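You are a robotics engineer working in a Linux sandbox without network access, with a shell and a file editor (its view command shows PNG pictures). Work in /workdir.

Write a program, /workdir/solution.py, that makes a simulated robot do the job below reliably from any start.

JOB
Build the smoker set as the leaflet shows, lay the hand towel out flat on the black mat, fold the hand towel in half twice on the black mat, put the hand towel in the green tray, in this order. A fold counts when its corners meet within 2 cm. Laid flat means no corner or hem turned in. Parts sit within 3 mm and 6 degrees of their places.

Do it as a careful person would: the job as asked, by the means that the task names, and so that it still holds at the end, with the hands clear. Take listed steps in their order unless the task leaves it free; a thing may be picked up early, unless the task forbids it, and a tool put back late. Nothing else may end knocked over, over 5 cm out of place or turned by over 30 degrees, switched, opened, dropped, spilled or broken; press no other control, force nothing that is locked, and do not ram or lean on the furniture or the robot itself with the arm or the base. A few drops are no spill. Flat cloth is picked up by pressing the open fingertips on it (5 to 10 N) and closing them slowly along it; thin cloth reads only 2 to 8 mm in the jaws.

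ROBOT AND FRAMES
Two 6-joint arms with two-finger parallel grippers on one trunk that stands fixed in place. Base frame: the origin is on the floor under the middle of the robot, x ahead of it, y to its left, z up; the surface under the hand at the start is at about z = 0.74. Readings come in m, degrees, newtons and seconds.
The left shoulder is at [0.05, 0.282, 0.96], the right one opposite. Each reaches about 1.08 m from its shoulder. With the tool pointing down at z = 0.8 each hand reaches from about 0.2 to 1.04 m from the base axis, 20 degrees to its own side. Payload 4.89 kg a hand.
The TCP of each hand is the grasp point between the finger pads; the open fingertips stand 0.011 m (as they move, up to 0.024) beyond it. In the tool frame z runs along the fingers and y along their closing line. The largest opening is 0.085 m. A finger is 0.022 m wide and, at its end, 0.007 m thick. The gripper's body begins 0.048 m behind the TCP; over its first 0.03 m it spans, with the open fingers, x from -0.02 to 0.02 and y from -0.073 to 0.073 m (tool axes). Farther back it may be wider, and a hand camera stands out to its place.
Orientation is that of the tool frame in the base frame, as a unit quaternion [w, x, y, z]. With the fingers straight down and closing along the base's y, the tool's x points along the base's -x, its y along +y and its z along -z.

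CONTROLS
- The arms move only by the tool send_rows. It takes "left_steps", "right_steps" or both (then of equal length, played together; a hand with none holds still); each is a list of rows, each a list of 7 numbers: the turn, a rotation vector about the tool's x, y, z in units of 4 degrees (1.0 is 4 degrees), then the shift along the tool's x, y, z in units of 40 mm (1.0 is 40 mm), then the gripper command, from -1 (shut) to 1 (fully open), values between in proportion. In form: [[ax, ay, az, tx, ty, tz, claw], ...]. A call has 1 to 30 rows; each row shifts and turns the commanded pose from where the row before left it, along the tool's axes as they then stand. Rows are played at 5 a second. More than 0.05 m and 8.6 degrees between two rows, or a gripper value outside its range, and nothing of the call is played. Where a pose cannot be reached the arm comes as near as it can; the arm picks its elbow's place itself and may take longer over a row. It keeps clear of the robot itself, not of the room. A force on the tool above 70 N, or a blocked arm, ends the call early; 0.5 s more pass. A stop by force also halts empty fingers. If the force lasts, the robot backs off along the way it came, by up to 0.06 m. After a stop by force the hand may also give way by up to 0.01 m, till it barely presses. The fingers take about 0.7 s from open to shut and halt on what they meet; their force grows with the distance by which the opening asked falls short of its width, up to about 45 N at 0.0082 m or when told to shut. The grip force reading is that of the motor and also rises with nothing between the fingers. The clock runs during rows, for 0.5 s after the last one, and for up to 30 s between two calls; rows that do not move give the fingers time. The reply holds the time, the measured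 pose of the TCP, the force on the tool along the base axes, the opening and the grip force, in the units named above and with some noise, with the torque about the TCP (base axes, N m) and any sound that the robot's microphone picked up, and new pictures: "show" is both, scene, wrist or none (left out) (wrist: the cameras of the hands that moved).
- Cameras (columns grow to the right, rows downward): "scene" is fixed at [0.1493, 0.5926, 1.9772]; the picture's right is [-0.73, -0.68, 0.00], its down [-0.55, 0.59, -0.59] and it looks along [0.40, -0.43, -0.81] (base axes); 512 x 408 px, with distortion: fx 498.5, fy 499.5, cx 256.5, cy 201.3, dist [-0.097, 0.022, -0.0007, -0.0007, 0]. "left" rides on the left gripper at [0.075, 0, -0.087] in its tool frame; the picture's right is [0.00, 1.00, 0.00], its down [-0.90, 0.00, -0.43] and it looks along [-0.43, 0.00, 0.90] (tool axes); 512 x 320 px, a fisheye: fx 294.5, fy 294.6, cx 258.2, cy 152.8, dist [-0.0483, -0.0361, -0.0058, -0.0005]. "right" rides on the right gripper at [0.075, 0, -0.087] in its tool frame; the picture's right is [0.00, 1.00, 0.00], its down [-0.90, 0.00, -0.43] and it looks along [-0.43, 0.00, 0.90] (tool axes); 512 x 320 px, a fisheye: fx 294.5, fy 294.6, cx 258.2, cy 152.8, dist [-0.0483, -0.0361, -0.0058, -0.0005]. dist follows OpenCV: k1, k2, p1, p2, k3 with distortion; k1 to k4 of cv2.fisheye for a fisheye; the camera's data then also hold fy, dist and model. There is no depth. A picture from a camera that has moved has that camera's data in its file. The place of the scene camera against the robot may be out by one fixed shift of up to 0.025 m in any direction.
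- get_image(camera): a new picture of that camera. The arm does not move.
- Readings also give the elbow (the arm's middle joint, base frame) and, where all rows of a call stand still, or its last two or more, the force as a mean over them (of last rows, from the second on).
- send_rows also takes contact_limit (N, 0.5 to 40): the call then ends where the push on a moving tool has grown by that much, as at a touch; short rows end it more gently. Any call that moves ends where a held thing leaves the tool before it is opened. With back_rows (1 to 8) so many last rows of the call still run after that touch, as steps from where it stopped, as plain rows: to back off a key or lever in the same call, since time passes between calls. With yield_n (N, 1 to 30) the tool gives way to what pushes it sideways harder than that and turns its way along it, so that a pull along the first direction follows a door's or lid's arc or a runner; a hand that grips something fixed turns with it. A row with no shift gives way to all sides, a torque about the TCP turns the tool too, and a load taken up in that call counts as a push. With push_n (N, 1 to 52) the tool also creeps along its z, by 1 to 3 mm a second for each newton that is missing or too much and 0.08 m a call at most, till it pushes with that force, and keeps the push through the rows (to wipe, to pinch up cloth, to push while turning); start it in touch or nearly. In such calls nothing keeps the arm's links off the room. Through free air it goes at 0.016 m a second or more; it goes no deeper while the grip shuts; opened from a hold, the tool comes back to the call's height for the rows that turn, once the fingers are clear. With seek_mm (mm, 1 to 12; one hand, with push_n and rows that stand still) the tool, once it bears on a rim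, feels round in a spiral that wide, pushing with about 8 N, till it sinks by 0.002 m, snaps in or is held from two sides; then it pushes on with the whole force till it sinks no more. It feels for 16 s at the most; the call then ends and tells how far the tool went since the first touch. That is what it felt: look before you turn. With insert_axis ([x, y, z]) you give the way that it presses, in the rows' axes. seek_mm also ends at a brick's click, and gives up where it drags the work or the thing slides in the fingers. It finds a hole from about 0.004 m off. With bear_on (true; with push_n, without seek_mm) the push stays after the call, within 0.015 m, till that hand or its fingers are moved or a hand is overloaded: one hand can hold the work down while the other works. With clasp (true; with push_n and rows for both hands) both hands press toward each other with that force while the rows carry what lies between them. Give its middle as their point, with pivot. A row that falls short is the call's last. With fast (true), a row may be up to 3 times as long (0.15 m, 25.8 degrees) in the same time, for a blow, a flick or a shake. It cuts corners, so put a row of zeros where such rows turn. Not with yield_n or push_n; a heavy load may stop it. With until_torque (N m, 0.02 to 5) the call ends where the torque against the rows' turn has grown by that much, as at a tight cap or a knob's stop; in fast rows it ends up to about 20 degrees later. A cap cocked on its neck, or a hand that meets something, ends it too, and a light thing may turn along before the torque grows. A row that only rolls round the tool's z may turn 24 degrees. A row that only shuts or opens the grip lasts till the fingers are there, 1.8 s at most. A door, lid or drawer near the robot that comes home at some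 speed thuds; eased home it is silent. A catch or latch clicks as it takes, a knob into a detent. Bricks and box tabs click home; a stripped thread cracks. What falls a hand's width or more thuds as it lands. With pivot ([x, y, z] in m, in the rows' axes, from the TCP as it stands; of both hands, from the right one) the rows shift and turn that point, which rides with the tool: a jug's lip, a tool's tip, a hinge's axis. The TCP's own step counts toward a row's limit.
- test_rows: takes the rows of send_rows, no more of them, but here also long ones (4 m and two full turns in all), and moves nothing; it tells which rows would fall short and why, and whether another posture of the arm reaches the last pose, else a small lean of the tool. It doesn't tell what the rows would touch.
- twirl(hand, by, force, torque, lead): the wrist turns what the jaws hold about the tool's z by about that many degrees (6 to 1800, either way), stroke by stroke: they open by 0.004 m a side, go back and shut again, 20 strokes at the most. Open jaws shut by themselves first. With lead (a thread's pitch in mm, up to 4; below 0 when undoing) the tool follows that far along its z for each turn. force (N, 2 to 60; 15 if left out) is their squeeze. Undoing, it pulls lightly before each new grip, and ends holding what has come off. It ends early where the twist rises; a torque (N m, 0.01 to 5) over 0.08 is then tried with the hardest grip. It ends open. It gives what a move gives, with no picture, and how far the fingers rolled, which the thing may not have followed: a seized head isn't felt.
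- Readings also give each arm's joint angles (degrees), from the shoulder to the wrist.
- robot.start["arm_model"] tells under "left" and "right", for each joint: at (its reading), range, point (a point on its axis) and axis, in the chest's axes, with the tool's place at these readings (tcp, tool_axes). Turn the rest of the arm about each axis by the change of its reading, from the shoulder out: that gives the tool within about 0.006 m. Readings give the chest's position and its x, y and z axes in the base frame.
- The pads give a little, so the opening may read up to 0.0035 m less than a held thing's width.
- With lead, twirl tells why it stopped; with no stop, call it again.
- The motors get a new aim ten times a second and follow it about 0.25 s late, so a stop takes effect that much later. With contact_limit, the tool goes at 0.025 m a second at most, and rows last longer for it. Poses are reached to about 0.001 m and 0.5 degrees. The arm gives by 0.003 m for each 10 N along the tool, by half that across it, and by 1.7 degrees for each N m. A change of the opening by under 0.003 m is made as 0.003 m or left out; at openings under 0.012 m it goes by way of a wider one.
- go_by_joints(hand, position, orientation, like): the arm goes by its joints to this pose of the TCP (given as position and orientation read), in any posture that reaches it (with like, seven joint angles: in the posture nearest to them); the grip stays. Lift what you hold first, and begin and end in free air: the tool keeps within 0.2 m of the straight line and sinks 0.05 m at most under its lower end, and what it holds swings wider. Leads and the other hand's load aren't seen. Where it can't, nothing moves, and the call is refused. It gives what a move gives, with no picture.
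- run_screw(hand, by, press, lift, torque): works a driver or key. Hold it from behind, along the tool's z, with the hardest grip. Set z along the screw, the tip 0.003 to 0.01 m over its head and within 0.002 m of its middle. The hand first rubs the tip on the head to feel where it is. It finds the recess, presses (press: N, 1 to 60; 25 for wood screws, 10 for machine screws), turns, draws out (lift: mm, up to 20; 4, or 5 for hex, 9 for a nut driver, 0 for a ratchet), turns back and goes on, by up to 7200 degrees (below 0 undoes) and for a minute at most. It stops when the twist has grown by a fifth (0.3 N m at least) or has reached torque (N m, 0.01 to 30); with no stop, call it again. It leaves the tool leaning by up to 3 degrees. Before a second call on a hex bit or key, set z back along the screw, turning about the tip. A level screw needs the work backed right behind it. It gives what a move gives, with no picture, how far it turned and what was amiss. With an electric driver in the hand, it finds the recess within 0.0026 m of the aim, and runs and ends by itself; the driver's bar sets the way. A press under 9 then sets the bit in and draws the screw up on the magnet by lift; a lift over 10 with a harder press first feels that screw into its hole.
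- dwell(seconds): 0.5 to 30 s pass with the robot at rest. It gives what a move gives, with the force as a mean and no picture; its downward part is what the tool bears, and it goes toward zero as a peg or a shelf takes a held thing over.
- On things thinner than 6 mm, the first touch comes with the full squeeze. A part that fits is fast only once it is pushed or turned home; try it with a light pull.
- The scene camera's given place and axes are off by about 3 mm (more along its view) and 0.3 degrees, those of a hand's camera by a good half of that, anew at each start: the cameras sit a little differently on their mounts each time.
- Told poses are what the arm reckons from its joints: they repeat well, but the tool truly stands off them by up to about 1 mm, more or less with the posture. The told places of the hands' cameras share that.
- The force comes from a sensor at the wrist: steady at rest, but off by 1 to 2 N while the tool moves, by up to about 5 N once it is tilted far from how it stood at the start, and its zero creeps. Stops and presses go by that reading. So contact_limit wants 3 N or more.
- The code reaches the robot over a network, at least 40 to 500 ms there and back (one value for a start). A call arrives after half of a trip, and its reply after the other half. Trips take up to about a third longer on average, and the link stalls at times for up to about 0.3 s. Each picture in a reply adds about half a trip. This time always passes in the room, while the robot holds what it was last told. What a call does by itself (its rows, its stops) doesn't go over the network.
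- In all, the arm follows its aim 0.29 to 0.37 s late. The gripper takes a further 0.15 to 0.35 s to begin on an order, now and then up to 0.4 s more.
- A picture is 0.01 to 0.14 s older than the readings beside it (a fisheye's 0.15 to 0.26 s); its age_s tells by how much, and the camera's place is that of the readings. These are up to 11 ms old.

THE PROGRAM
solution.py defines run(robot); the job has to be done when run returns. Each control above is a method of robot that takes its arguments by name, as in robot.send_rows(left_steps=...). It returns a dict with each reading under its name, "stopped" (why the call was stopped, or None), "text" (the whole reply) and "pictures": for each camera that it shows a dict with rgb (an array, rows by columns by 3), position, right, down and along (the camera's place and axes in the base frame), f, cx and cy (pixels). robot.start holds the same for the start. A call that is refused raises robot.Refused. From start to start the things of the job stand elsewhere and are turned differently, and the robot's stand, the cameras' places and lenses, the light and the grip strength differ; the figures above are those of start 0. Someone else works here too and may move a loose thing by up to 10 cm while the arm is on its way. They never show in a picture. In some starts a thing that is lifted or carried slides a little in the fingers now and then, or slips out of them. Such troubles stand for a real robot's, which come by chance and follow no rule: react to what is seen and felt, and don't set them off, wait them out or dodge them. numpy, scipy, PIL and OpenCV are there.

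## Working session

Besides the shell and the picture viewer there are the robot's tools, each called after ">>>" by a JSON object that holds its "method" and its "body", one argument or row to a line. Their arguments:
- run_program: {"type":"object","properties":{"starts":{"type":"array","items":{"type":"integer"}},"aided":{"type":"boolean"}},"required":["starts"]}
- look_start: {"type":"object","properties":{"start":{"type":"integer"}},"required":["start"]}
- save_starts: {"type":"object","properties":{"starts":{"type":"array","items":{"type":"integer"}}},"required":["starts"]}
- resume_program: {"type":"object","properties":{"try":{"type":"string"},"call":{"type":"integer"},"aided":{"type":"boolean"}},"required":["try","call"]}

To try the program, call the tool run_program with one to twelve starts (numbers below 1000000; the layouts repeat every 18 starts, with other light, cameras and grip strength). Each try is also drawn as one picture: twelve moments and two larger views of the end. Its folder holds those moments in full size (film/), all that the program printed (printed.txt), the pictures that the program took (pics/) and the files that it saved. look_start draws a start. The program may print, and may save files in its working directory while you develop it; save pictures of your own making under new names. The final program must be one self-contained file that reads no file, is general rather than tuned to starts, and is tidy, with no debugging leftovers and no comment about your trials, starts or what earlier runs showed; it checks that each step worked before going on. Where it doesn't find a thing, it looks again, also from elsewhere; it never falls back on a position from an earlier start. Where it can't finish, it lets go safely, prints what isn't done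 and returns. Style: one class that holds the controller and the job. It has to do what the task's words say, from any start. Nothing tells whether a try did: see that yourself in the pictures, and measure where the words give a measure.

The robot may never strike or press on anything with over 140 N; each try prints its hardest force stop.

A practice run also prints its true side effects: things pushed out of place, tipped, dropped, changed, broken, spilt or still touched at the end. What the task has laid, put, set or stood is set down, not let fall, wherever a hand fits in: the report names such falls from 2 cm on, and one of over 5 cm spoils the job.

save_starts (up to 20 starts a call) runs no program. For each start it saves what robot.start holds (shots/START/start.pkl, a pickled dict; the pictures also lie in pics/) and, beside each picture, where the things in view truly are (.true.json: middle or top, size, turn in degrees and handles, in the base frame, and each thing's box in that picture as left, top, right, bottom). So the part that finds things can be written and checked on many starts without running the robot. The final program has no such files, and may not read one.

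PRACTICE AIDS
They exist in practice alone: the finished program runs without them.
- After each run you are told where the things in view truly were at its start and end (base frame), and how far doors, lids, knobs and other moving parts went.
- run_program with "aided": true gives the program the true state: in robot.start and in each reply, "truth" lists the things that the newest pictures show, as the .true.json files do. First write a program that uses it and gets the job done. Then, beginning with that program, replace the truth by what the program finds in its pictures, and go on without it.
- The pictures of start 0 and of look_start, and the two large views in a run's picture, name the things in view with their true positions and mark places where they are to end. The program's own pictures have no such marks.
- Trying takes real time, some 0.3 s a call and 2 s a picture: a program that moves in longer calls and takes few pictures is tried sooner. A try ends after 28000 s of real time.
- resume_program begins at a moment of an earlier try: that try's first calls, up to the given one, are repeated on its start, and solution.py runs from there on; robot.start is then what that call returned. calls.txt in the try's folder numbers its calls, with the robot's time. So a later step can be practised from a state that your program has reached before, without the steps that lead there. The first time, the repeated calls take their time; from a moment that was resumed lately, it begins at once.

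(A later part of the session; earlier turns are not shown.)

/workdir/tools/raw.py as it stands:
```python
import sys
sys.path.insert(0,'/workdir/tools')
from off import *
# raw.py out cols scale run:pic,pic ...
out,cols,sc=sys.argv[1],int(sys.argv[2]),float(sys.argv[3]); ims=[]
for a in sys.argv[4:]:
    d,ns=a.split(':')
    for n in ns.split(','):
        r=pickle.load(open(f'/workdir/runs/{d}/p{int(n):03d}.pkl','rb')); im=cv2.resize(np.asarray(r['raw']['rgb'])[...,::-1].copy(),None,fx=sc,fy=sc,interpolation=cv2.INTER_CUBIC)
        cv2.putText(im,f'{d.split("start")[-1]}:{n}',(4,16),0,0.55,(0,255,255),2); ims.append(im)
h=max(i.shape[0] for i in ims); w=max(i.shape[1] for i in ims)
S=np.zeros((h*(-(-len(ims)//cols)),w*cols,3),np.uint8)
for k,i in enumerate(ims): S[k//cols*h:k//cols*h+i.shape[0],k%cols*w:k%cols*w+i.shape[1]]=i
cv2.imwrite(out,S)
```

```bash
cd /workdir; cat src/40_towel.py | head -300
```

```text
    # ------------------------------------------------------------------ finding the towel

    def find_towel(self, pictures, height=0.006):
        """The towel as seen from above: its outline, area, centre and whether all of it was in view."""
        pitch = 0.0015
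        grid = plan_grid(self.on_mat(0.05, 0.13), (0.33, 0.45), pitch, self.mat_yaw)
        pale, shown = self.pale_things(pictures, grid, self.table + height)
        pale &= self.on_table(grid) & (self.behind_stands(grid) < -0.004)
        mask = cv2.morphologyEx(pale.astype(np.uint8), cv2.MORPH_OPEN, disc(1))
        mask = cv2.morphologyEx(mask, cv2.MORPH_CLOSE, disc(3))
        contours = cv2.findContours(mask, cv2.RETR_EXTERNAL, cv2.CHAIN_APPROX_NONE)[0]
        blobs = [(contour, cv2.drawContours(np.zeros_like(mask), [contour], 0, 1, -1) > 0)
                 for contour in contours if cv2.contourArea(contour) * pitch ** 2 > 0.004]
        if not blobs:
            return None
        contour, body = max(blobs, key=lambda blob: (shown[blob[1]] ** 3).sum())
        columns, rows = contour[:, 0].T
        outline = ndimage.gaussian_filter1d(grid[rows, columns], 1.0, axis=0, mode="wrap")
        length = np.r_[0, np.cumsum(np.linalg.norm(np.diff(outline, axis=0), axis=1))]
        outline = np.stack([np.interp(np.arange(0, length[-1], 0.002), length, c) for c in outline.T], -1)
        if cv2.contourArea(outline.astype(np.float32), oriented=True) < 0:
            outline = outline[::-1]
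        hidden = cv2.dilate((shown == 0).astype(np.uint8), disc(3))[rows, columns]
        return {"outline": outline, "area": body.sum() * pitch ** 2, "centre": grid[body].mean(0),
                "body": grid[::4, ::4][body[::4, ::4]], "whole": hidden.mean() < 0.01}

    def look_at_towel(self, centre, height=0.006):
        """Looks at the towel from two sides, and again from elsewhere while it is not all in view."""
        search = [self.on_mat(*spot) for spot in ((0, 0), (-0.05, 0.3), (0.15, 0.33), (-0.05, -0.15))]
        towel = None
        for _ in range(6):
            beside = at(heading(self.mat_yaw + 90) * 0.07, 0)
            target = at(centre, self.table)
            views = {hand: self.view_pose(hand, target + SIDE[hand] * beside, 0.44, self.mat_yaw - 90 * SIDE[hand])
                     for hand in HANDS}
            if all(frame[2, 2] < -0.9 for _, frame, _ in views.values()):
                pictures = self.look(views)
            else:
                hand = min(HANDS, key=lambda name: views[name][1][2, 2])
                self.rest(OTHER[hand])
                poses = [self.view_pose(hand, target + side * beside, 0.46, self.mat_yaw - 30 * side) for side in (1, -1)]
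                pictures = [self.look({hand: pose})[0] for pose in poses]
            towel = self.find_towel(pictures, height)
            if towel is not None and towel["whole"]:
                break
            if towel is None and not search:
                break
            centre = search.pop(0) if towel is None else towel["centre"]
        if towel is None:
            raise RuntimeError("the towel was not found")
        return towel

    @staticmethod
    def towel_tips(outline):
        """The points of an outline: each with its place, its inward direction and how like a true corner it is."""
        ahead, behind = unit(np.roll(outline, -7, 0) - outline), unit(outline - np.roll(outline, 7, 0))
        bend = np.degrees(np.arctan2(behind[:, 0] * ahead[:, 1] - behind[:, 1] * ahead[:, 0], (behind * ahead).sum(1)))
        tips = []
        for index in np.flatnonzero((bend > 28) & (bend == ndimage.maximum_filter1d(bend, 17, mode="wrap"))):
            sides, middles, ragged = [], [], 0.0
            for sign in (-1, 1):
                run = outline[(index + sign * np.arange(3, 19)) % len(outline)]
                _, spread, directions = np.linalg.svd(run - run.mean(0))
                sides.append(directions[0] * np.sign(directions[0] @ (run[-1] - run[0])))
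                middles.append(run.mean(0))
                ragged += spread[1] / np.sqrt(len(run))
            angle = np.degrees(np.arccos(np.clip(sides[0] @ sides[1], -1, 1)))
            lengths = np.linalg.lstsq(np.array([sides[0], -sides[1]]).T, middles[1] - middles[0], rcond=None)[0]
            blunt = np.linalg.norm(middles[0] + sides[0] * lengths[0] - outline[index])
            square = np.exp(-0.5 * ((angle - 90) / (12 if angle > 90 else 25)) ** 2)
            crisp = np.exp(-0.5 * (max(blunt - 0.003, 0) / 0.003) ** 2 - 0.5 * (max(ragged - 0.0008, 0) / 0.0015) ** 2)
            tips.append({"at": outline[index], "inward": unit(sides[0] + sides[1]), "corner": square * crisp})
        return tips

    def towel_rectangle(self, towel):
        """The rectangle that fits the towel best: centre, yaw (nearest the mat's), size, and the worst misfit."""
        outline = towel["outline"]
        centre, _, yaw = cv2.minAreaRect((outline * 1000).astype(np.float32))
        yaw = self.mat_yaw + wrap(yaw - self.mat_yaw, 90)
        size = np.ptp(outline @ axes(yaw).T, axis=0)

        def misfit(values):
            return (np.abs((outline - values[:2]) @ axes(values[2]).T) - values[3:] / 2).max(1)

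        fit = least_squares(misfit, [*np.array(centre) / 1000, yaw, *size], loss="soft_l1", f_scale=0.002,
                            x_scale=[1, 1, 400, 1, 1]).x
        corners = fit[:2] + (np.array([(1, 1), (1, -1), (-1, -1), (-1, 1)]) * fit[3:] / 2) @ axes(fit[2])
        missing = np.linalg.norm(outline[:, None] - corners, axis=-1).min(0)
        return {"centre": fit[:2], "yaw": fit[2], "size": fit[3:], "misfit": np.abs(misfit(fit)).max(),
                "corner_gap": missing.max()}

    @staticmethod
    def lies_flat(shape, slack=0.004):
        """Whether a fitted towel has its full size, straight hems and all four corners out."""
        return max(np.abs(shape["size"] - TOWEL).max(), shape["misfit"] + 0.001, shape["corner_gap"]) < 0.006 + slack

    def corner_points(self, picture, corner, own, height):
        """From straight above, the top layer's corner and the two outermost tips of a pile; None if the top is creased."""
        local = plan_grid([0.045, 0.045], 0.07, 0.0005)
        colour, seen = self.rectify(picture, corner + local @ own, self.table + height)
        light, _, green = self.tints(colour)
        inner = seen & (local.min(-1) > 0.015) & (local.max(-1) < 0.065)
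        cloth = seen & (light > np.median(light[inner]) - 0.8) & (green < 0.3) if inner.any() else inner
        labels = ndimage.label(cv2.morphologyEx(cloth.astype(np.uint8), cv2.MORPH_OPEN, disc(2)))[0]
        if np.count_nonzero(labels[inner]) < 4000:
            return None
        cloth = labels == np.bincount(labels[inner])[1:].argmax() + 1
        rough = 1.0 - cloth
        for axis, blur, window in ((0, (1, 4), (9, 1)), (1, (4, 1), (1, 9))):
            slope = np.abs(np.gradient(ndimage.gaussian_filter(np.log(colour + 12).mean(-1), blur), axis=axis))
            ridge = ndimage.white_tophat(slope, window) * (slope == ndimage.maximum_filter1d(slope, 5, axis))
            rough = np.maximum(rough, np.clip(ridge / (0.004 + 1.5 * np.percentile(slope[inner], 75)) - 1, 0, 1))
        rough = ndimage.maximum_filter(rough, 3) * ndimage.minimum_filter(seen, 21)
        patch = plan_grid([0, 0], 0.04, 0.0005)
        distance = np.linalg.norm(patch, axis=-1)
        wedge = ((patch.min(-1) >= 0.1 * patch.max(-1)) & (distance < 0.04)) / (0.002 + distance)
        smooth = cloth & (cv2.filter2D(rough, -1, wedge / wedge.sum(), borderType=cv2.BORDER_CONSTANT) < 0.025)
        top = local.reshape(-1, 2)[np.where(smooth, local.sum(-1), 1).argmin()]
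        creases = ndimage.label((rough > 0.5) & (local > top + 0.015).all(-1), np.ones((3, 3)))[0]
        if not smooth.any() or np.bincount(creases.ravel())[1:].max(initial=0) > 350:
            return None
        tips = [local[cloth][(local[cloth] @ heading(angle)).argmin()] for angle in (22, 68)]
        return corner + (np.array([top, *tips]) + [(0.0005, 0.0), (0.0012, -0.0005), (0.0005, 0.0007)]) @ own

    def look_at_corner(self, shape, side, height):
        """The corner points at the near end of the towel's left (1) or right (-1) side, seen two ways round; or None."""
        own = axes(shape["yaw"]) * [[1], [-side]]
        corner = shape["centre"] - shape["size"] / 2 @ own
        target = at(corner + 0.008 * own.sum(0), self.table + height)
        self.rest("right")
        first = 90 if self.yaw_of(self.pose("left")[1]) > self.mat_yaw else -90
        found = [self.corner_points(self.close_look(target, self.mat_yaw + yaw, 0.17, 16.5, "left", -16.5), corner, own, height)
                 for yaw in (first, -first)]
        found = [points for points in found if points is not None]
        if not found:
            return None
        points, insets = np.mean(found, 0), [top - tip for top, _, tip in found]
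        if np.linalg.norm(insets[0] - insets[-1]) > 0.006:
            points[0] = points[2] + max(insets, key=np.linalg.norm)
        return points

    def on_the_mat(self, towel, margin=0.0):
        return within(towel["outline"], self.mat, self.mat_yaw, MAT, margin).all()

    # ------------------------------------------------------------------ handling cloth

    def pinch_pose(self, hand, hem, inward, bite, camera_side):
        """A pose with a fingertip on the table on either side of a hem, and the position that it shuts to; or None."""
        depth, spare, creep, dip = bite
        point, gap = hem + inward * (depth - spare) / 2, depth + spare
        yaw = bearing(inward) - 90
        if -heading(yaw) @ camera_side < 0:
            yaw += 180
        options = itertools.product((0, 15, -15, 30, -30, 45, -45), range(-36, 37, 4), (0, 180), {dip, 0})
        for swing, lean, flip, dipped in sorted(options, key=lambda o: abs(o[0]) + abs(o[1]) + o[2] / 3 - o[3]):
            frame = downward(yaw + swing + flip, lean, yaw + swing)
            inner = np.sign(frame[:2, 1] @ inward) * frame[:, 1]
            still = at(point, self.table + MAT_THICKNESS + 0.011 * abs(frame[2, 0])) + creep * gap / 2 * inner
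            fingertips = point + np.outer([-1, 1], frame[:2, 1]) * (gap / 2 + 0.004)
            dipping = turn(np.cross(frame[:, 2], inner), dipped)
            frame, inner = dipping @ frame, dipping @ inner
            position = still - creep * gap / 2 * inner - tip_length(gap) * frame[:, 2]
            shut = still - tip_length(0) * frame[:, 2]
            if (self.reaches(hand, position + 0.03 * UP, frame) and self.reaches(hand, shut + 0.02 * UP, frame)
                    and self.on_table(fingertips, 0.004).all() and self.hand_clearance(position, frame, gap) > 0.004
                    and self.hand_clearance(shut, frame, 0.0) > 0.004):
                return position, frame, gap, shut
        return None

    @staticmethod
    def half_shut(pose, part, offset):
        """A pinch part of the way from open to shut, its fingertips keeping their level."""
        position, frame, gap, shut = pose
        length = (1 - part) * tip_length(gap) + part * tip_length(0) - tip_length((1 - part) * gap)
        return offset + (1 - part) * position + part * shut + length * frame[:, 2], frame, (1 - part) * gap

    def pinch(self, poses, thickness=0.008):
        """Presses the open fingertips on the cloth and shuts them. Returns the hands that hold it."""
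        self.rest(*(hand for hand in HANDS if hand not in poses))
        above = {hand: self.within_reach(hand, p + 0.08 * UP, f) + (g,) for hand, (p, f, g, _) in poses.items()}
        near, down = ({hand: (p + rise * UP, f) for hand, (p, f, _, _) in poses.items()} for rise in (thickness + 0.02, thickness))
        if not self.approach(above, 0.2) or not self.move(near, {**down, "step": 0.01}):
            return []
        count = int(max(8, *(gap / 0.006 for _, _, gap, _ in poses.values())))
        shutting = [{hand: self.half_shut(pose, part, self.pose(hand)[0] - pose[0]) for hand, pose in poses.items()}
                    for part in np.arange(1, count + 1) / count]
        self.move({**{hand: () for hand in poses}, "rows": 3}, *shutting, {"rows": 2}, push_n=7)
        self.move({**{hand: (self.pose(hand)[0] + 0.015 * UP,) for hand in poses}, "step": 0.008})
        return [hand for hand in poses if self.holds_cloth(hand)]

    def holds_cloth(self, hand):
        return self.gap[hand] == 0 and self.opening(hand) > 0.0012

    def cloth_pose(self, hand, point, height, frame):
        """The pose with the shut fingertips at a height over a point of the mat."""
        return self.within_reach(hand, at(point, self.table + MAT_THICKNESS + height), frame, tip_length(0.005))

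    def cloth_poses(self, spots, lean, toward):
        """Poses for hands at {hand: (point, height, yaw)}, leaning as far as asked while the arms stay well apart."""
        for part in np.linspace(1, 0, 15):
            poses = {hand: self.cloth_pose(hand, point, height, downward(yaw, part * lean, toward))
                     for hand, (point, height, yaw) in spots.items()}
            if self.arms_apart(poses) > 0.05:
                break
        return poses

    def fingertips(self, hand):
        position, frame = self.pose(hand)
        return position + tip_length(0.005) * frame[:, 2]

    def let_go(self, hands, away=np.zeros(2), gap=0.035):
        """Opens the fingers a little, the lower one staying in place, and draws them off upward and in a direction."""
        opened, off, clear = {}, {}, {}
        for hand in hands:
            position, frame = self.pose(hand)
            position = position + frame[:, 1] * np.clip(3 * frame[2, 1], -1, 1) * gap / 2
            tips = position + tip_length(gap) * frame[:, 2]
            opened[hand] = (position, None, gap)
            off[hand] = self.within_reach(hand, position + at(0.025 * away, 0.028), frame)
            clear[hand] = self.within_reach(hand, tips + at(0.035 * away, 0.08), downward(self.yaw_of(frame)), tip_length(gap))
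        opening = ({**opened, "rows": 4}, {"rows": 3})
        if not self.move(*opening, {**off, "step": 0.008}, clear, step=0.02):
            self.move({hand: (None, None, gap) for hand in hands}, {"rows": 6}, clear, step=0.012)

    def set_cloth_down(self, hands):
        """Lowers whatever cloth the hands hold and lets it go."""
        holding = [hand for hand in hands if self.holds_cloth(hand)]
        if holding:
            self.move({hand: self.cloth_pose(hand, self.fingertips(hand), 0.03, self.pose(hand)[1]) for hand in holding},
                      step=0.025)
        self.let_go(hands)

    # ------------------------------------------------------------------ laying the towel out

    def take_a_corner(self, towel, pull, hand, misses, least_inset=0.0):
        """Pinches the towel's most corner-like tip in about a direction. Returns the way into the cloth, or None."""
        def worth(tip):
            missed = sum(np.linalg.norm(tip["at"] - point) < 0.03 for point in misses)
            return tip["corner"] - 1.2 * (tip["inward"] @ pull) - 0.6 * missed + self.random.normal(0, 0.15)

        bite = (min(0.036 + 0.01 * len(misses), 0.06), 0.009, 0.0, 0)
        tips = sorted(self.towel_tips(towel["outline"]), key=worth, reverse=True)
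        for inset, tip in itertools.product(least_inset + np.array([0, 0.015, 0.035]), tips):
            pose = self.pinch_pose(hand, tip["at"] + inset * tip["inward"], tip["inward"], bite, heading(180 - 30 * SIDE[hand]))
            if pose is not None:
                if self.pinch({hand: pose}, 0.016):
                    return tip["inward"]
                misses.append(tip["at"])
                self.let_go([hand])
                return None
        raise RuntimeError("no point of the towel can be taken hold of")

    def drag_towel(self, towel, misses):
        """Pulls the towel by a tip across the middle of the mat. Returns where it should then lie."""
        pull = unit(self.on_mat(0.03, 0) - towel["centre"] + self.random.normal(0, 0.01, 2))
        end = self.on_mat(*np.clip(self.in_mat_frame(self.mat + 0.16 * pull) + [0.02, 0], -0.14, [0.11, 0.15]))
        hand = min(HANDS, key=lambda name: max(np.linalg.norm(p - self.shoulder(name)[:2]) for p in (towel["centre"], end)))
        inward = self.take_a_corner(towel, pull, hand, misses)
        if inward is None:
            return towel["centre"]
        held = self.pose(hand)[1]
        yaw = self.yaw_of(held) + np.clip(wrap(bearing(-pull) - bearing(inward)), -45, 45)
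        frame = downward(np.clip(yaw, -130, 130))
        self.move({hand: self.cloth_pose(hand, self.fingertips(hand), 0.05, held)},
                  {hand: self.cloth_pose(hand, end - 0.03 * pull, 0.05, frame)},
                  {hand: self.cloth_pose(hand, end, 0.01, frame)}, step=0.03)
        self.let_go([hand], pull / 2)
        return end - 0.17 * pull

    def trail_towel(self):
        """Lets the towel hang by the left hand alone and lays it out along the mat's diagonal."""
        way = heading(self.mat_yaw + 45)
        held = self.pose("left")[1]
        yaw = self.mat_yaw + (-45 if abs(wrap(self.yaw_of(held) - self.mat_yaw + 45)) < 150 else 135)
        path = ((0.22, 0.39, 0), (0.2, 0.34, 5), (0.14, 0.3, 10), (0.0, 0.16, 20), (-0.13, 0.03, 25), (-0.16, 0.012, 25))
        first, *legs = (self.cloth_poses({"left": (self.mat + along * way, height, yaw)}, lean, bearing(way))
                        for along, height, lean in path)
        lift = {"left": self.cloth_pose("left", self.fingertips("left"), 0.39, held)}
        if self.move(lift, first, {"rows": 3}, *legs, step=0.028):
            self.let_go(["left"], -way, 0.02)
        else:
            self.set_cloth_down(["left"])

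    def lifting(self, tips):
        """Legs that lift the towel from {hand: fingertips} and bring the edge between them across the mat."""
        middle, line = (tips["left"] + tips["right"])[:2] / 2, (tips["left"] - tips["right"])[:2]
        width, swing = np.linalg.norm(line) - 0.01, wrap(bearing(line) - self.mat_yaw - 90)
        legs = []
        for part, height in ((0.0, 0.1), (0.33, 0.24), (0.67, 0.3)):
            centre = middle + (self.mat - middle) * min(1, 0.25 + 1.5 * part)
            yaw = self.mat_yaw + swing * (1 - part)
            legs.append({hand: self.cloth_pose(hand, centre + SIDE[hand] * width / 2 * heading(yaw + 90), height,
                                               downward(yaw - 90 * SIDE[hand])) for hand in HANDS})
        return legs + [self.held_edge(0.03, 0.32, width)]

    def pair_poses(self, left, right, normal):
        """Pinch poses for two tips of the towel from which both hands can lift it; or None."""
        poses = {}
        for hand, tip, other in (("left", left, right), ("right", right, left)):
            across = normal if normal @ tip["inward"] > 0.5 else tip["inward"]
```

```bash
cd /workdir; cat src/40_towel.py | tail -n +301; cat src/90_tail.py
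```

```text
            outward = unit(tip["at"] - other["at"])
            hem = tip["at"] + 0.018 * (tip["inward"] - across * (across @ tip["inward"]))
            poses[hand] = self.pinch_pose(hand, hem, across, LAY_BITE, outward)
            if poses[hand] is None or poses[hand][1][:2, 0] @ outward < 0:
                return None
        shut = {hand: (pose[3], pose[1]) for hand, pose in poses.items()}
        tips = {hand: position + tip_length(0) * frame[:, 2] for hand, (position, frame) in shut.items()}
        room = min(self.arms_apart(poses), self.room_along(self.waypoints([shut, *self.lifting(tips)], 0.04, shut)))
        return poses if room > 0.038 else None

    def choose_pair(self, towel, noise, misses):
        """Pinch poses for the two points of the towel most likely to be the ends of one hem; or None."""
        choices = []
        for first, second in itertools.combinations(self.towel_tips(towel["outline"]), 2):
            line = first["at"] - second["at"]
            length = np.linalg.norm(line)
            normal = unit(line[::-1] * [-1, 1])
            sides = (towel["body"] - first["at"]) @ normal
            beyond = min((sides > 0.01).mean(), (sides < -0.01).mean())
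            missed = sum(np.linalg.norm(tip["at"] - point) < 0.03 for point in misses for tip in (first, second))
            worth = (first["corner"] + second["corner"] + 0.8 * np.exp(-0.5 * ((length - TOWEL + 0.01) / 0.035) ** 2)
                     - 3 * beyond - 10 * max(length - 0.29, 0) - 0.4 * missed + self.random.normal(0, noise))
            worth += 0.2 * abs(unit(line) @ heading(self.mat_yaw + 90))
            if line @ heading(self.mat_yaw + 90) < 0:
                first, second = second, first
            if 0.16 < length < 0.31:
                choices.append((worth, first, second, normal * np.sign(sides.mean())))
        ranked = sorted(choices, key=lambda choice: -choice[0])
        return next(filter(None, (self.pair_poses(*choice[1:]) for choice in ranked)), None)

    def held_edge(self, ahead, height, width, lean=0.0):
        """Poses of both hands holding an edge of the towel across the mat."""
        middle = max(0, width - 0.27) / 3
        return self.cloth_poses({hand: (self.on_mat(ahead, middle + SIDE[hand] * width / 2), height, self.mat_yaw - 90 * SIDE[hand])
                                 for hand in HANDS}, lean, self.mat_yaw)

    def hang_and_lay(self, poses, misses):
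        """Lifts the towel by two points, pulls the edge between them taut and lays it out from the far side."""
        holding = self.pinch(poses)
        tips = {hand: self.fingertips(hand)[:2] for hand in HANDS}
        misses += [tips[hand] for hand in HANDS if hand not in holding]
        if len(holding) < 2 or not self.move(*self.lifting(tips), step=0.035) or not all(map(self.holds_cloth, HANDS)):
            return self.set_cloth_down(HANDS)
        self.move(self.held_edge(0.03, 0.32, 0.32), step=0.005, contact_limit=3)
        width = np.linalg.norm((self.fingertips("left") - self.fingertips("right"))[:2]) - 0.006
        if self.holds_cloth("left") and (width > 0.3 or not self.holds_cloth("right")):
            self.move({"right": (None, None, OPEN)}, {"rows": 5})
            self.rest("right")
            return self.trail_towel()
        free, end = TOWEL - LAY_BITE[0], LAY_BITE[0] - 0.144
        path = ((0.165, free - 0.012, 10), (0.125, free - 0.025, 12), (0.07, free - 0.07, 18), (-0.01, 0.1, 26),
                (end + 0.025, 0.028, 35), (end, 0.011, 35))
        legs = [{**self.held_edge(ahead, height, width, lean), "step": 0.018} for ahead, height, lean in path]
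        if self.move(self.held_edge(0.17, free + 0.03, width, 10), {"rows": 3}, *legs, step=0.025):
            self.let_go(HANDS, -heading(self.mat_yaw), 0.025)
        else:
            self.set_cloth_down(HANDS)

    def spread_towel(self, centre):
        """Works on the towel until it lies flat and square on the mat. Returns the rectangle that fits it."""
        best, stuck, near_misses, trails, misses, last = 0.0, 0, 0, 0, [], None
        for _ in range(36):
            towel = self.look_at_towel(centre)
            shape = self.towel_rectangle(towel)
            if self.lies_flat(shape) and self.on_the_mat(towel, -0.002) and abs(shape["yaw"] - self.mat_yaw) < 15:
                if self.lies_flat(shape, 0.0015 * near_misses):
                    return shape
                near_misses += 1
            if last is not None and np.linalg.norm(towel["centre"] - last) > 0.03:
                misses.clear()
            stuck = 0 if towel["area"] > best + 0.003 else stuck + 1
            best, last, centre = max(best, towel["area"]), towel["centre"], self.mat
            spread, off = towel["area"] / TOWEL ** 2, np.linalg.norm(towel["centre"] - self.mat)
            poses = None
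            if off < 0.17 and (spread > 0.8 or spread > 0.36 and stuck % 3 < 2):
                poses = self.choose_pair(towel, (0.1 if spread < 0.85 else 0.03) * min(stuck, 4), misses)
            if poses is not None:
                self.hang_and_lay(poses, misses)
            elif off > 0.17 and self.beside(towel["centre"], "tray") > 0.03:
                centre = self.drag_towel(towel, misses)
            else:
                side, inset = heading(self.mat_yaw + 135 + 90 * trails), 0.022 * (spread < 0.5 and not misses)
                trails += 1
                if self.take_a_corner(towel, side / 2, "left", misses, inset) is None:
                    centre = towel["centre"]
                else:
                    self.trail_towel()
        raise RuntimeError("the towel would not lie flat on the mat")

    # ------------------------------------------------------------------ folding

    def fold_over(self, shape, direction, hands, thickness, landing):
        """Takes the edge that lies against a direction and lays it on the opposite one, shifted by landing."""
        length, width = np.abs(axes(bearing(direction)) @ axes(shape["yaw"]).T) @ shape["size"]
        outward = {hand: heading(shape["yaw"] + 90 * SIDE[hand]) for hand in hands}
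        lanes = {hand: shape["centre"] + outward[hand] * (width / 2 - 0.02) * (len(hands) - 1) for hand in hands}
        poses = {hand: self.pinch_pose(hand, lanes[hand] - direction * length / 2, direction, FOLD_BITE,
                                       outward[hand] if len(hands) == 2 else heading(180)) for hand in hands}
        if None in poses.values():
            return
        span = length / 2 - FOLD_BITE[0]
        legs = []
        for angle in range(20, 181, 20):
            along, height = -span * np.cos(np.radians(angle)), 0.65 * span * np.sin(np.radians(angle))
            spots = {}
            for hand in hands:
                yaw = self.yaw_of(poses[hand][1])
                spots[hand] = (lanes[hand] + along * direction + landing * angle / 180, height + thickness + 0.007,
                               yaw + wrap(bearing(direction) - 90 - yaw, 180) * angle / 180)
            legs.append(self.cloth_poses(spots, 35 * max(0, angle - 60) / 120, bearing(-direction)))
        if (len(self.pinch(poses, thickness + 0.004)) == len(hands) and self.move(*legs, step=0.02)
                and all(map(self.holds_cloth, hands))):
            self.let_go(hands, direction, 0.03)
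        else:
            self.set_cloth_down(hands)

    def fold_once(self, shape, way, hands, thickness, landing):
        """Folds the towel in half toward a way in its own frame. Returns its rectangle if it is seen folded so."""
        half = shape["size"] * np.where(way, 0.5, 1)
        for _ in range(3):
            own = axes(shape["yaw"])
            self.fold_over(shape, way @ own, hands, thickness, landing @ own)
            towel = self.look_at_towel(shape["centre"] + 0.06 * way @ own, thickness + 0.006)
            before, shape = shape, self.towel_rectangle(towel)
            if not self.on_the_mat(towel, 0.008) or shape["misfit"] > 0.02:
                return None
            if np.abs(shape["size"] - half).max() < 0.014:
                return shape
            if np.abs(shape["size"] - before["size"]).max() > 0.005 or shape["misfit"] > before["misfit"] + 0.003:
                return None
        return None

    def fold_towel(self, shape, limit):
        """Folds the flat towel twice. Returns its rectangle if the corners are seen to meet within a limit.

        The corners are numbered from the bottom of the pile. The second fold pushes the third one out beyond the
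        fourth, so the first fold lays its layer a little the other way.
        """
        under = [self.look_at_corner(shape, side, 0.006) for side in (1, -1)]
        shape = self.fold_once(shape, np.array([-1, 0]), HANDS, 0.004, np.array([-0.005, 0.005]))
        if shape is None:
            return None
        over = [self.look_at_corner(shape, side, 0.01) for side in (1, -1)]
        if any(points is None for points in under + over):
            return None
        own, middle = axes(shape["yaw"]), shape["centre"]
        first, fourth = ((points[1:].mean(0) - middle) @ own.T + [0.0025, 0] for points in under)
        second, third = ((points[0] - middle) @ own.T - 0.001 for points in over)
        self.note("ENDS", (second - first) * 1000, (third - fourth) * 1000)
        if max(span_of([first, second]), span_of([third, fourth])) > limit - 0.003:
            return None
        ahead = np.clip(0.0014 + 0.53 * (first[0] - (3 * fourth[0] + third[0]) / 4), -0.008, 0.008)
        left = np.clip(0.009 - 0.8 * ahead + first[1] - shape["size"][1] / 2, -0.004, 0.012)
        shape = self.fold_once(shape, np.array([0, 1]), ["left"], 0.008, np.array([ahead, left]))
        pile = shape and self.look_at_corner(shape, 1, 0.018)
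        if pile is None:
            return None
        top, near, outer = (pile - middle) @ own.T
        third = np.array([top[0] + third[0] - fourth[0] + 0.003, outer[1]])
        self.note("PILE", (np.array([second, third, top, near, outer]) - first) * 1000, span_of([first, second, third, top, near, outer]) * 1000)
        layers_show = top[1] + 0.003 < outer[1] < first[1] + limit - 0.003
        return shape if layers_show and span_of([first, second, third, top, near, outer]) < limit else None

    # ------------------------------------------------------------------ putting the towel in the tray

    @staticmethod
    def open_corner(shape):
        """Where the four corners of the twice folded towel lie, and the way from there to its middle."""
        return shape["centre"] + (shape["size"] / 2 * [-1, 1]) @ axes(shape["yaw"]), heading(shape["yaw"] - 45)

    def locate_tray(self):
        """Makes sure of the tray's place, searching for it if need be."""
        spots = [self.on_mat(*spot) for spot in ((0.15, 0.33), (-0.02, 0.36), (0.15, 0.5), (0.1, 0.15))]
        for spot in [self.places["tray"]] * ("tray" in self.places) + spots:
            pictures = [self.look({"left": self.view_pose("left", at(spot, self.table), 0.4, self.mat_yaw + swing)})[0]
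                        for swing in (-45, 0)]
            tray = self.find_tray(pictures)
            if tray is not None:
                self.places["tray"] = tray
                return
        raise RuntimeError("the green tray was not found")

    def lift_by_corners(self, shape):
        """Grips the four corners of the folded towel, with the fingers on the mat to either side, and lifts it."""
        corner, inward = self.open_corner(shape)
        frame = downward(bearing(inward))
        position = at(corner + CORNER_GRIP * inward, self.table + MAT_THICKNESS + tip_length(OPEN))
        if min(self.hand_clearance(position, frame, OPEN) - 0.004, self.reaches("left", position, frame) - 0.5) < 0:
            return False
        shut = position + (tip_length(0) - tip_length(OPEN)) * UP
        lifts = [{"left": self.cloth_pose("left", corner + along * inward, height, frame)}
                 for along, height in ((0.04, 0.06), (0.08, 0.13), (0.13, 0.21))]
        return self.pinch({"left": (position, frame, OPEN, shut)}, 0.003) and self.move(*lifts, step=0.015)

    def trailing(self, place, floor):
        """Legs that trail the towel, hanging by its corners, down along the diagonal of a square place."""
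        way, end = heading(self.mat_yaw + wrap(place[3] - self.mat_yaw, 90) - 45), CORNER_GRIP - 0.093
        path = ((0.06, 0.21), (0.06, 0.15), (0.025, 0.115), (-0.02, 0.07), (end + 0.015, 0.03), (end, 0.006))
        return [{"left": self.cloth_pose("left", place[:2] + way * along, height + floor, downward(bearing(way)))}
                for along, height in path]

    def put_in_tray(self, shape):
        """Carries the folded towel to the tray and lays it in. False if it could not be lifted."""
        if not self.lift_by_corners(shape):
            self.set_cloth_down(["left"])
            return False
        self.move(self.trailing(self.places["tray"], TRAY_FLOOR)[0], {"rows": 2}, step=0.02)
        tray = self.find_tray([self.snap("left")])
        if tray is not None and np.linalg.norm(tray[:2] - self.places["tray"][:2]) > 0.015:
            self.places["tray"] = tray
        *legs, last = self.trailing(self.places["tray"], TRAY_FLOOR)
        if self.move(*legs, step=0.01):
            self.move(last, step=0.005, contact_limit=6)
        self.let_go(["left"], np.zeros(2), 0.06)
        return True

    def lies_folded_in_tray(self, limit):
        """Whether the towel is seen inside the tray, a quarter of its size, its corners within a limit."""
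        tray = self.places["tray"]
        towel = self.look_at_towel(tray[:2], 0.016)
        shape = self.towel_rectangle(towel)
        if not within(towel["outline"], tray[:2], tray[3], TRAY).all() or np.abs(shape["size"] - 0.136).max() > 0.014:
            return False
        pile = self.look_at_corner(shape, 1, 0.018)
        self.note("INTRAY", [] if pile is None else (pile - pile[0]) @ axes(shape["yaw"]).T * 1000, -1 if pile is None else span_of(pile) * 1000)
        return pile is not None and span_of(pile) < limit

    # ------------------------------------------------------------------ the job

    def put_towel_away(self):
        """Lays the towel out, folds it and puts it in the tray; starts over whenever the corners come out apart."""
        centre = self.on_mat(-0.07, 0.3)
        for limit in np.linspace(0.0175, 0.019, TOWEL_TRIES):
            self.left_to_do = STEPS[1:]
            shape, centre = self.spread_towel(centre), self.mat
            self.left_to_do = STEPS[2:]
            shape = self.fold_towel(shape, limit)
            if shape is None:
                continue
            self.left_to_do = STEPS[3:]
            self.locate_tray()
            if self.put_in_tray(shape):
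                centre = self.places["tray"][:2]
                if self.lies_folded_in_tray(limit + 0.001):
                    return
        raise RuntimeError("the towel's corners did not stay within 2 cm of each other")

    def let_go_safely(self):
        """Sets down whatever the hands hold and parks them."""
        for hand in HANDS:
            if self.gap[hand] == 0:
                self.let_go_of_load(hand, min(self.opening(hand) + 0.015, OPEN))
        if self.mat is not None:
            self.rest(*HANDS)

    def run(self):
        try:
            self.survey()
            self.build_smoker()
            self.put_towel_away()
            print("Done: the smoker set is built and the folded hand towel lies in the green tray.")
        except (RuntimeError, self.robot.Refused) as reason:
            print(f"Not done: {'; '.join(self.left_to_do)}. Stopped because {reason}.")
        finally:
            self.let_go_safely()

def run(robot):
    Job(robot).run()
```

```bash
cd /workdir; python3 tools/raw.py /tmp/a.png 3 1.0 014_start76:42,43,44,45,46,47; grep -n "FOUND" runs/014_start76/log.txt | cut -c1-260 | head -8
```

```text
13:FOUND [2, 5, 7, 9, 11] {'board': [0.786, -0.069, 0.742, 90.0]}
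14:FOUND [2, 5, 7, 9, 11] {'coaster': [0.616, -0.144, 0.74, 0.0], 'glass': [0.593, -0.475, 0.74, 0.0], 'stone': [0.69, -0.112, 0.74, 11.5], 'top': [0.589, -0.273, 0.74, 0.0], 'basket': [0.537, -0.083, 0.74, 0.0], 'lid': [0.81, -0.245, 0.74, 0.0], 'tin': [0.695
96:FOUND [26, 27, 28, 29, 30, 31] {'coaster': [0.614, -0.143, 0.74, 0.0], 'glass': [0.592, -0.475, 0.74, 0.0], 'stone': [0.689, -0.111, 0.74, 10.375], 'top': [0.588, -0.273, 0.74, 0.0], 'basket': [0.561, -0.367, 0.74, 0.0], 'lid': [0.804, -0.358, 0.74, 0.0], '
159:FOUND [42, 43, 44, 45, 46, 47] {'coaster': [0.614, -0.142, 0.74, 0.0], 'glass': None, 'stone': [0.689, -0.111, 0.74, 11.125], 'top': [0.588, -0.274, 0.74, 0.0], 'basket': [0.683, 0.11, 0.742, 0.0], 'lid': [0.804, -0.358, 0.74, 0.0], 'tin': [0.694, -0.406, 
172:FOUND [48, 49, 50, 51, 52, 53] {'coaster': [0.615, -0.141, 0.74, 0.0], 'glass': None, 'stone': [0.689, -0.111, 0.74, 10.75], 'top': [0.588, -0.273, 0.74, 0.0], 'basket': [0.683, 0.11, 0.742, 0.0], 'lid': [0.805, -0.358, 0.74, 0.0], 'tin': [0.694, -0.406, 0
212:FOUND [63, 64, 65, 66, 67, 68] {'coaster': [0.614, -0.141, 0.74, 0.0], 'glass': None, 'stone': [0.689, -0.111, 0.74, 10.75], 'top': [0.588, -0.273, 0.74, 0.0], 'basket': [0.683, 0.11, 0.742, 0.0], 'lid': [0.804, -0.358, 0.74, 0.0], 'tin': [0.694, -0.407, 0
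225:FOUND [69, 70, 71, 72, 73, 74] {'coaster': [0.615, -0.141, 0.74, 0.0], 'glass': None, 'stone': [0.689, -0.111, 0.74, 11.125], 'top': [0.588, -0.274, 0.74, 0.0], 'basket': [0.683, 0.11, 0.742, 0.0], 'lid': [0.804, -0.358, 0.74, 0.0], 'tin': [0.694, -0.407, 
265:FOUND [84, 85, 86, 87, 88, 89] {'coaster': [0.614, -0.142, 0.74, 0.0], 'glass': None, 'stone': [0.689, -0.111, 0.74, 10.75], 'top': [0.588, -0.274, 0.74, 0.0], 'basket': [0.683, 0.11, 0.742, 0.0], 'lid': [0.804, -0.358, 0.74, 0.0], 'tin': [0.693, -0.406, 0
```

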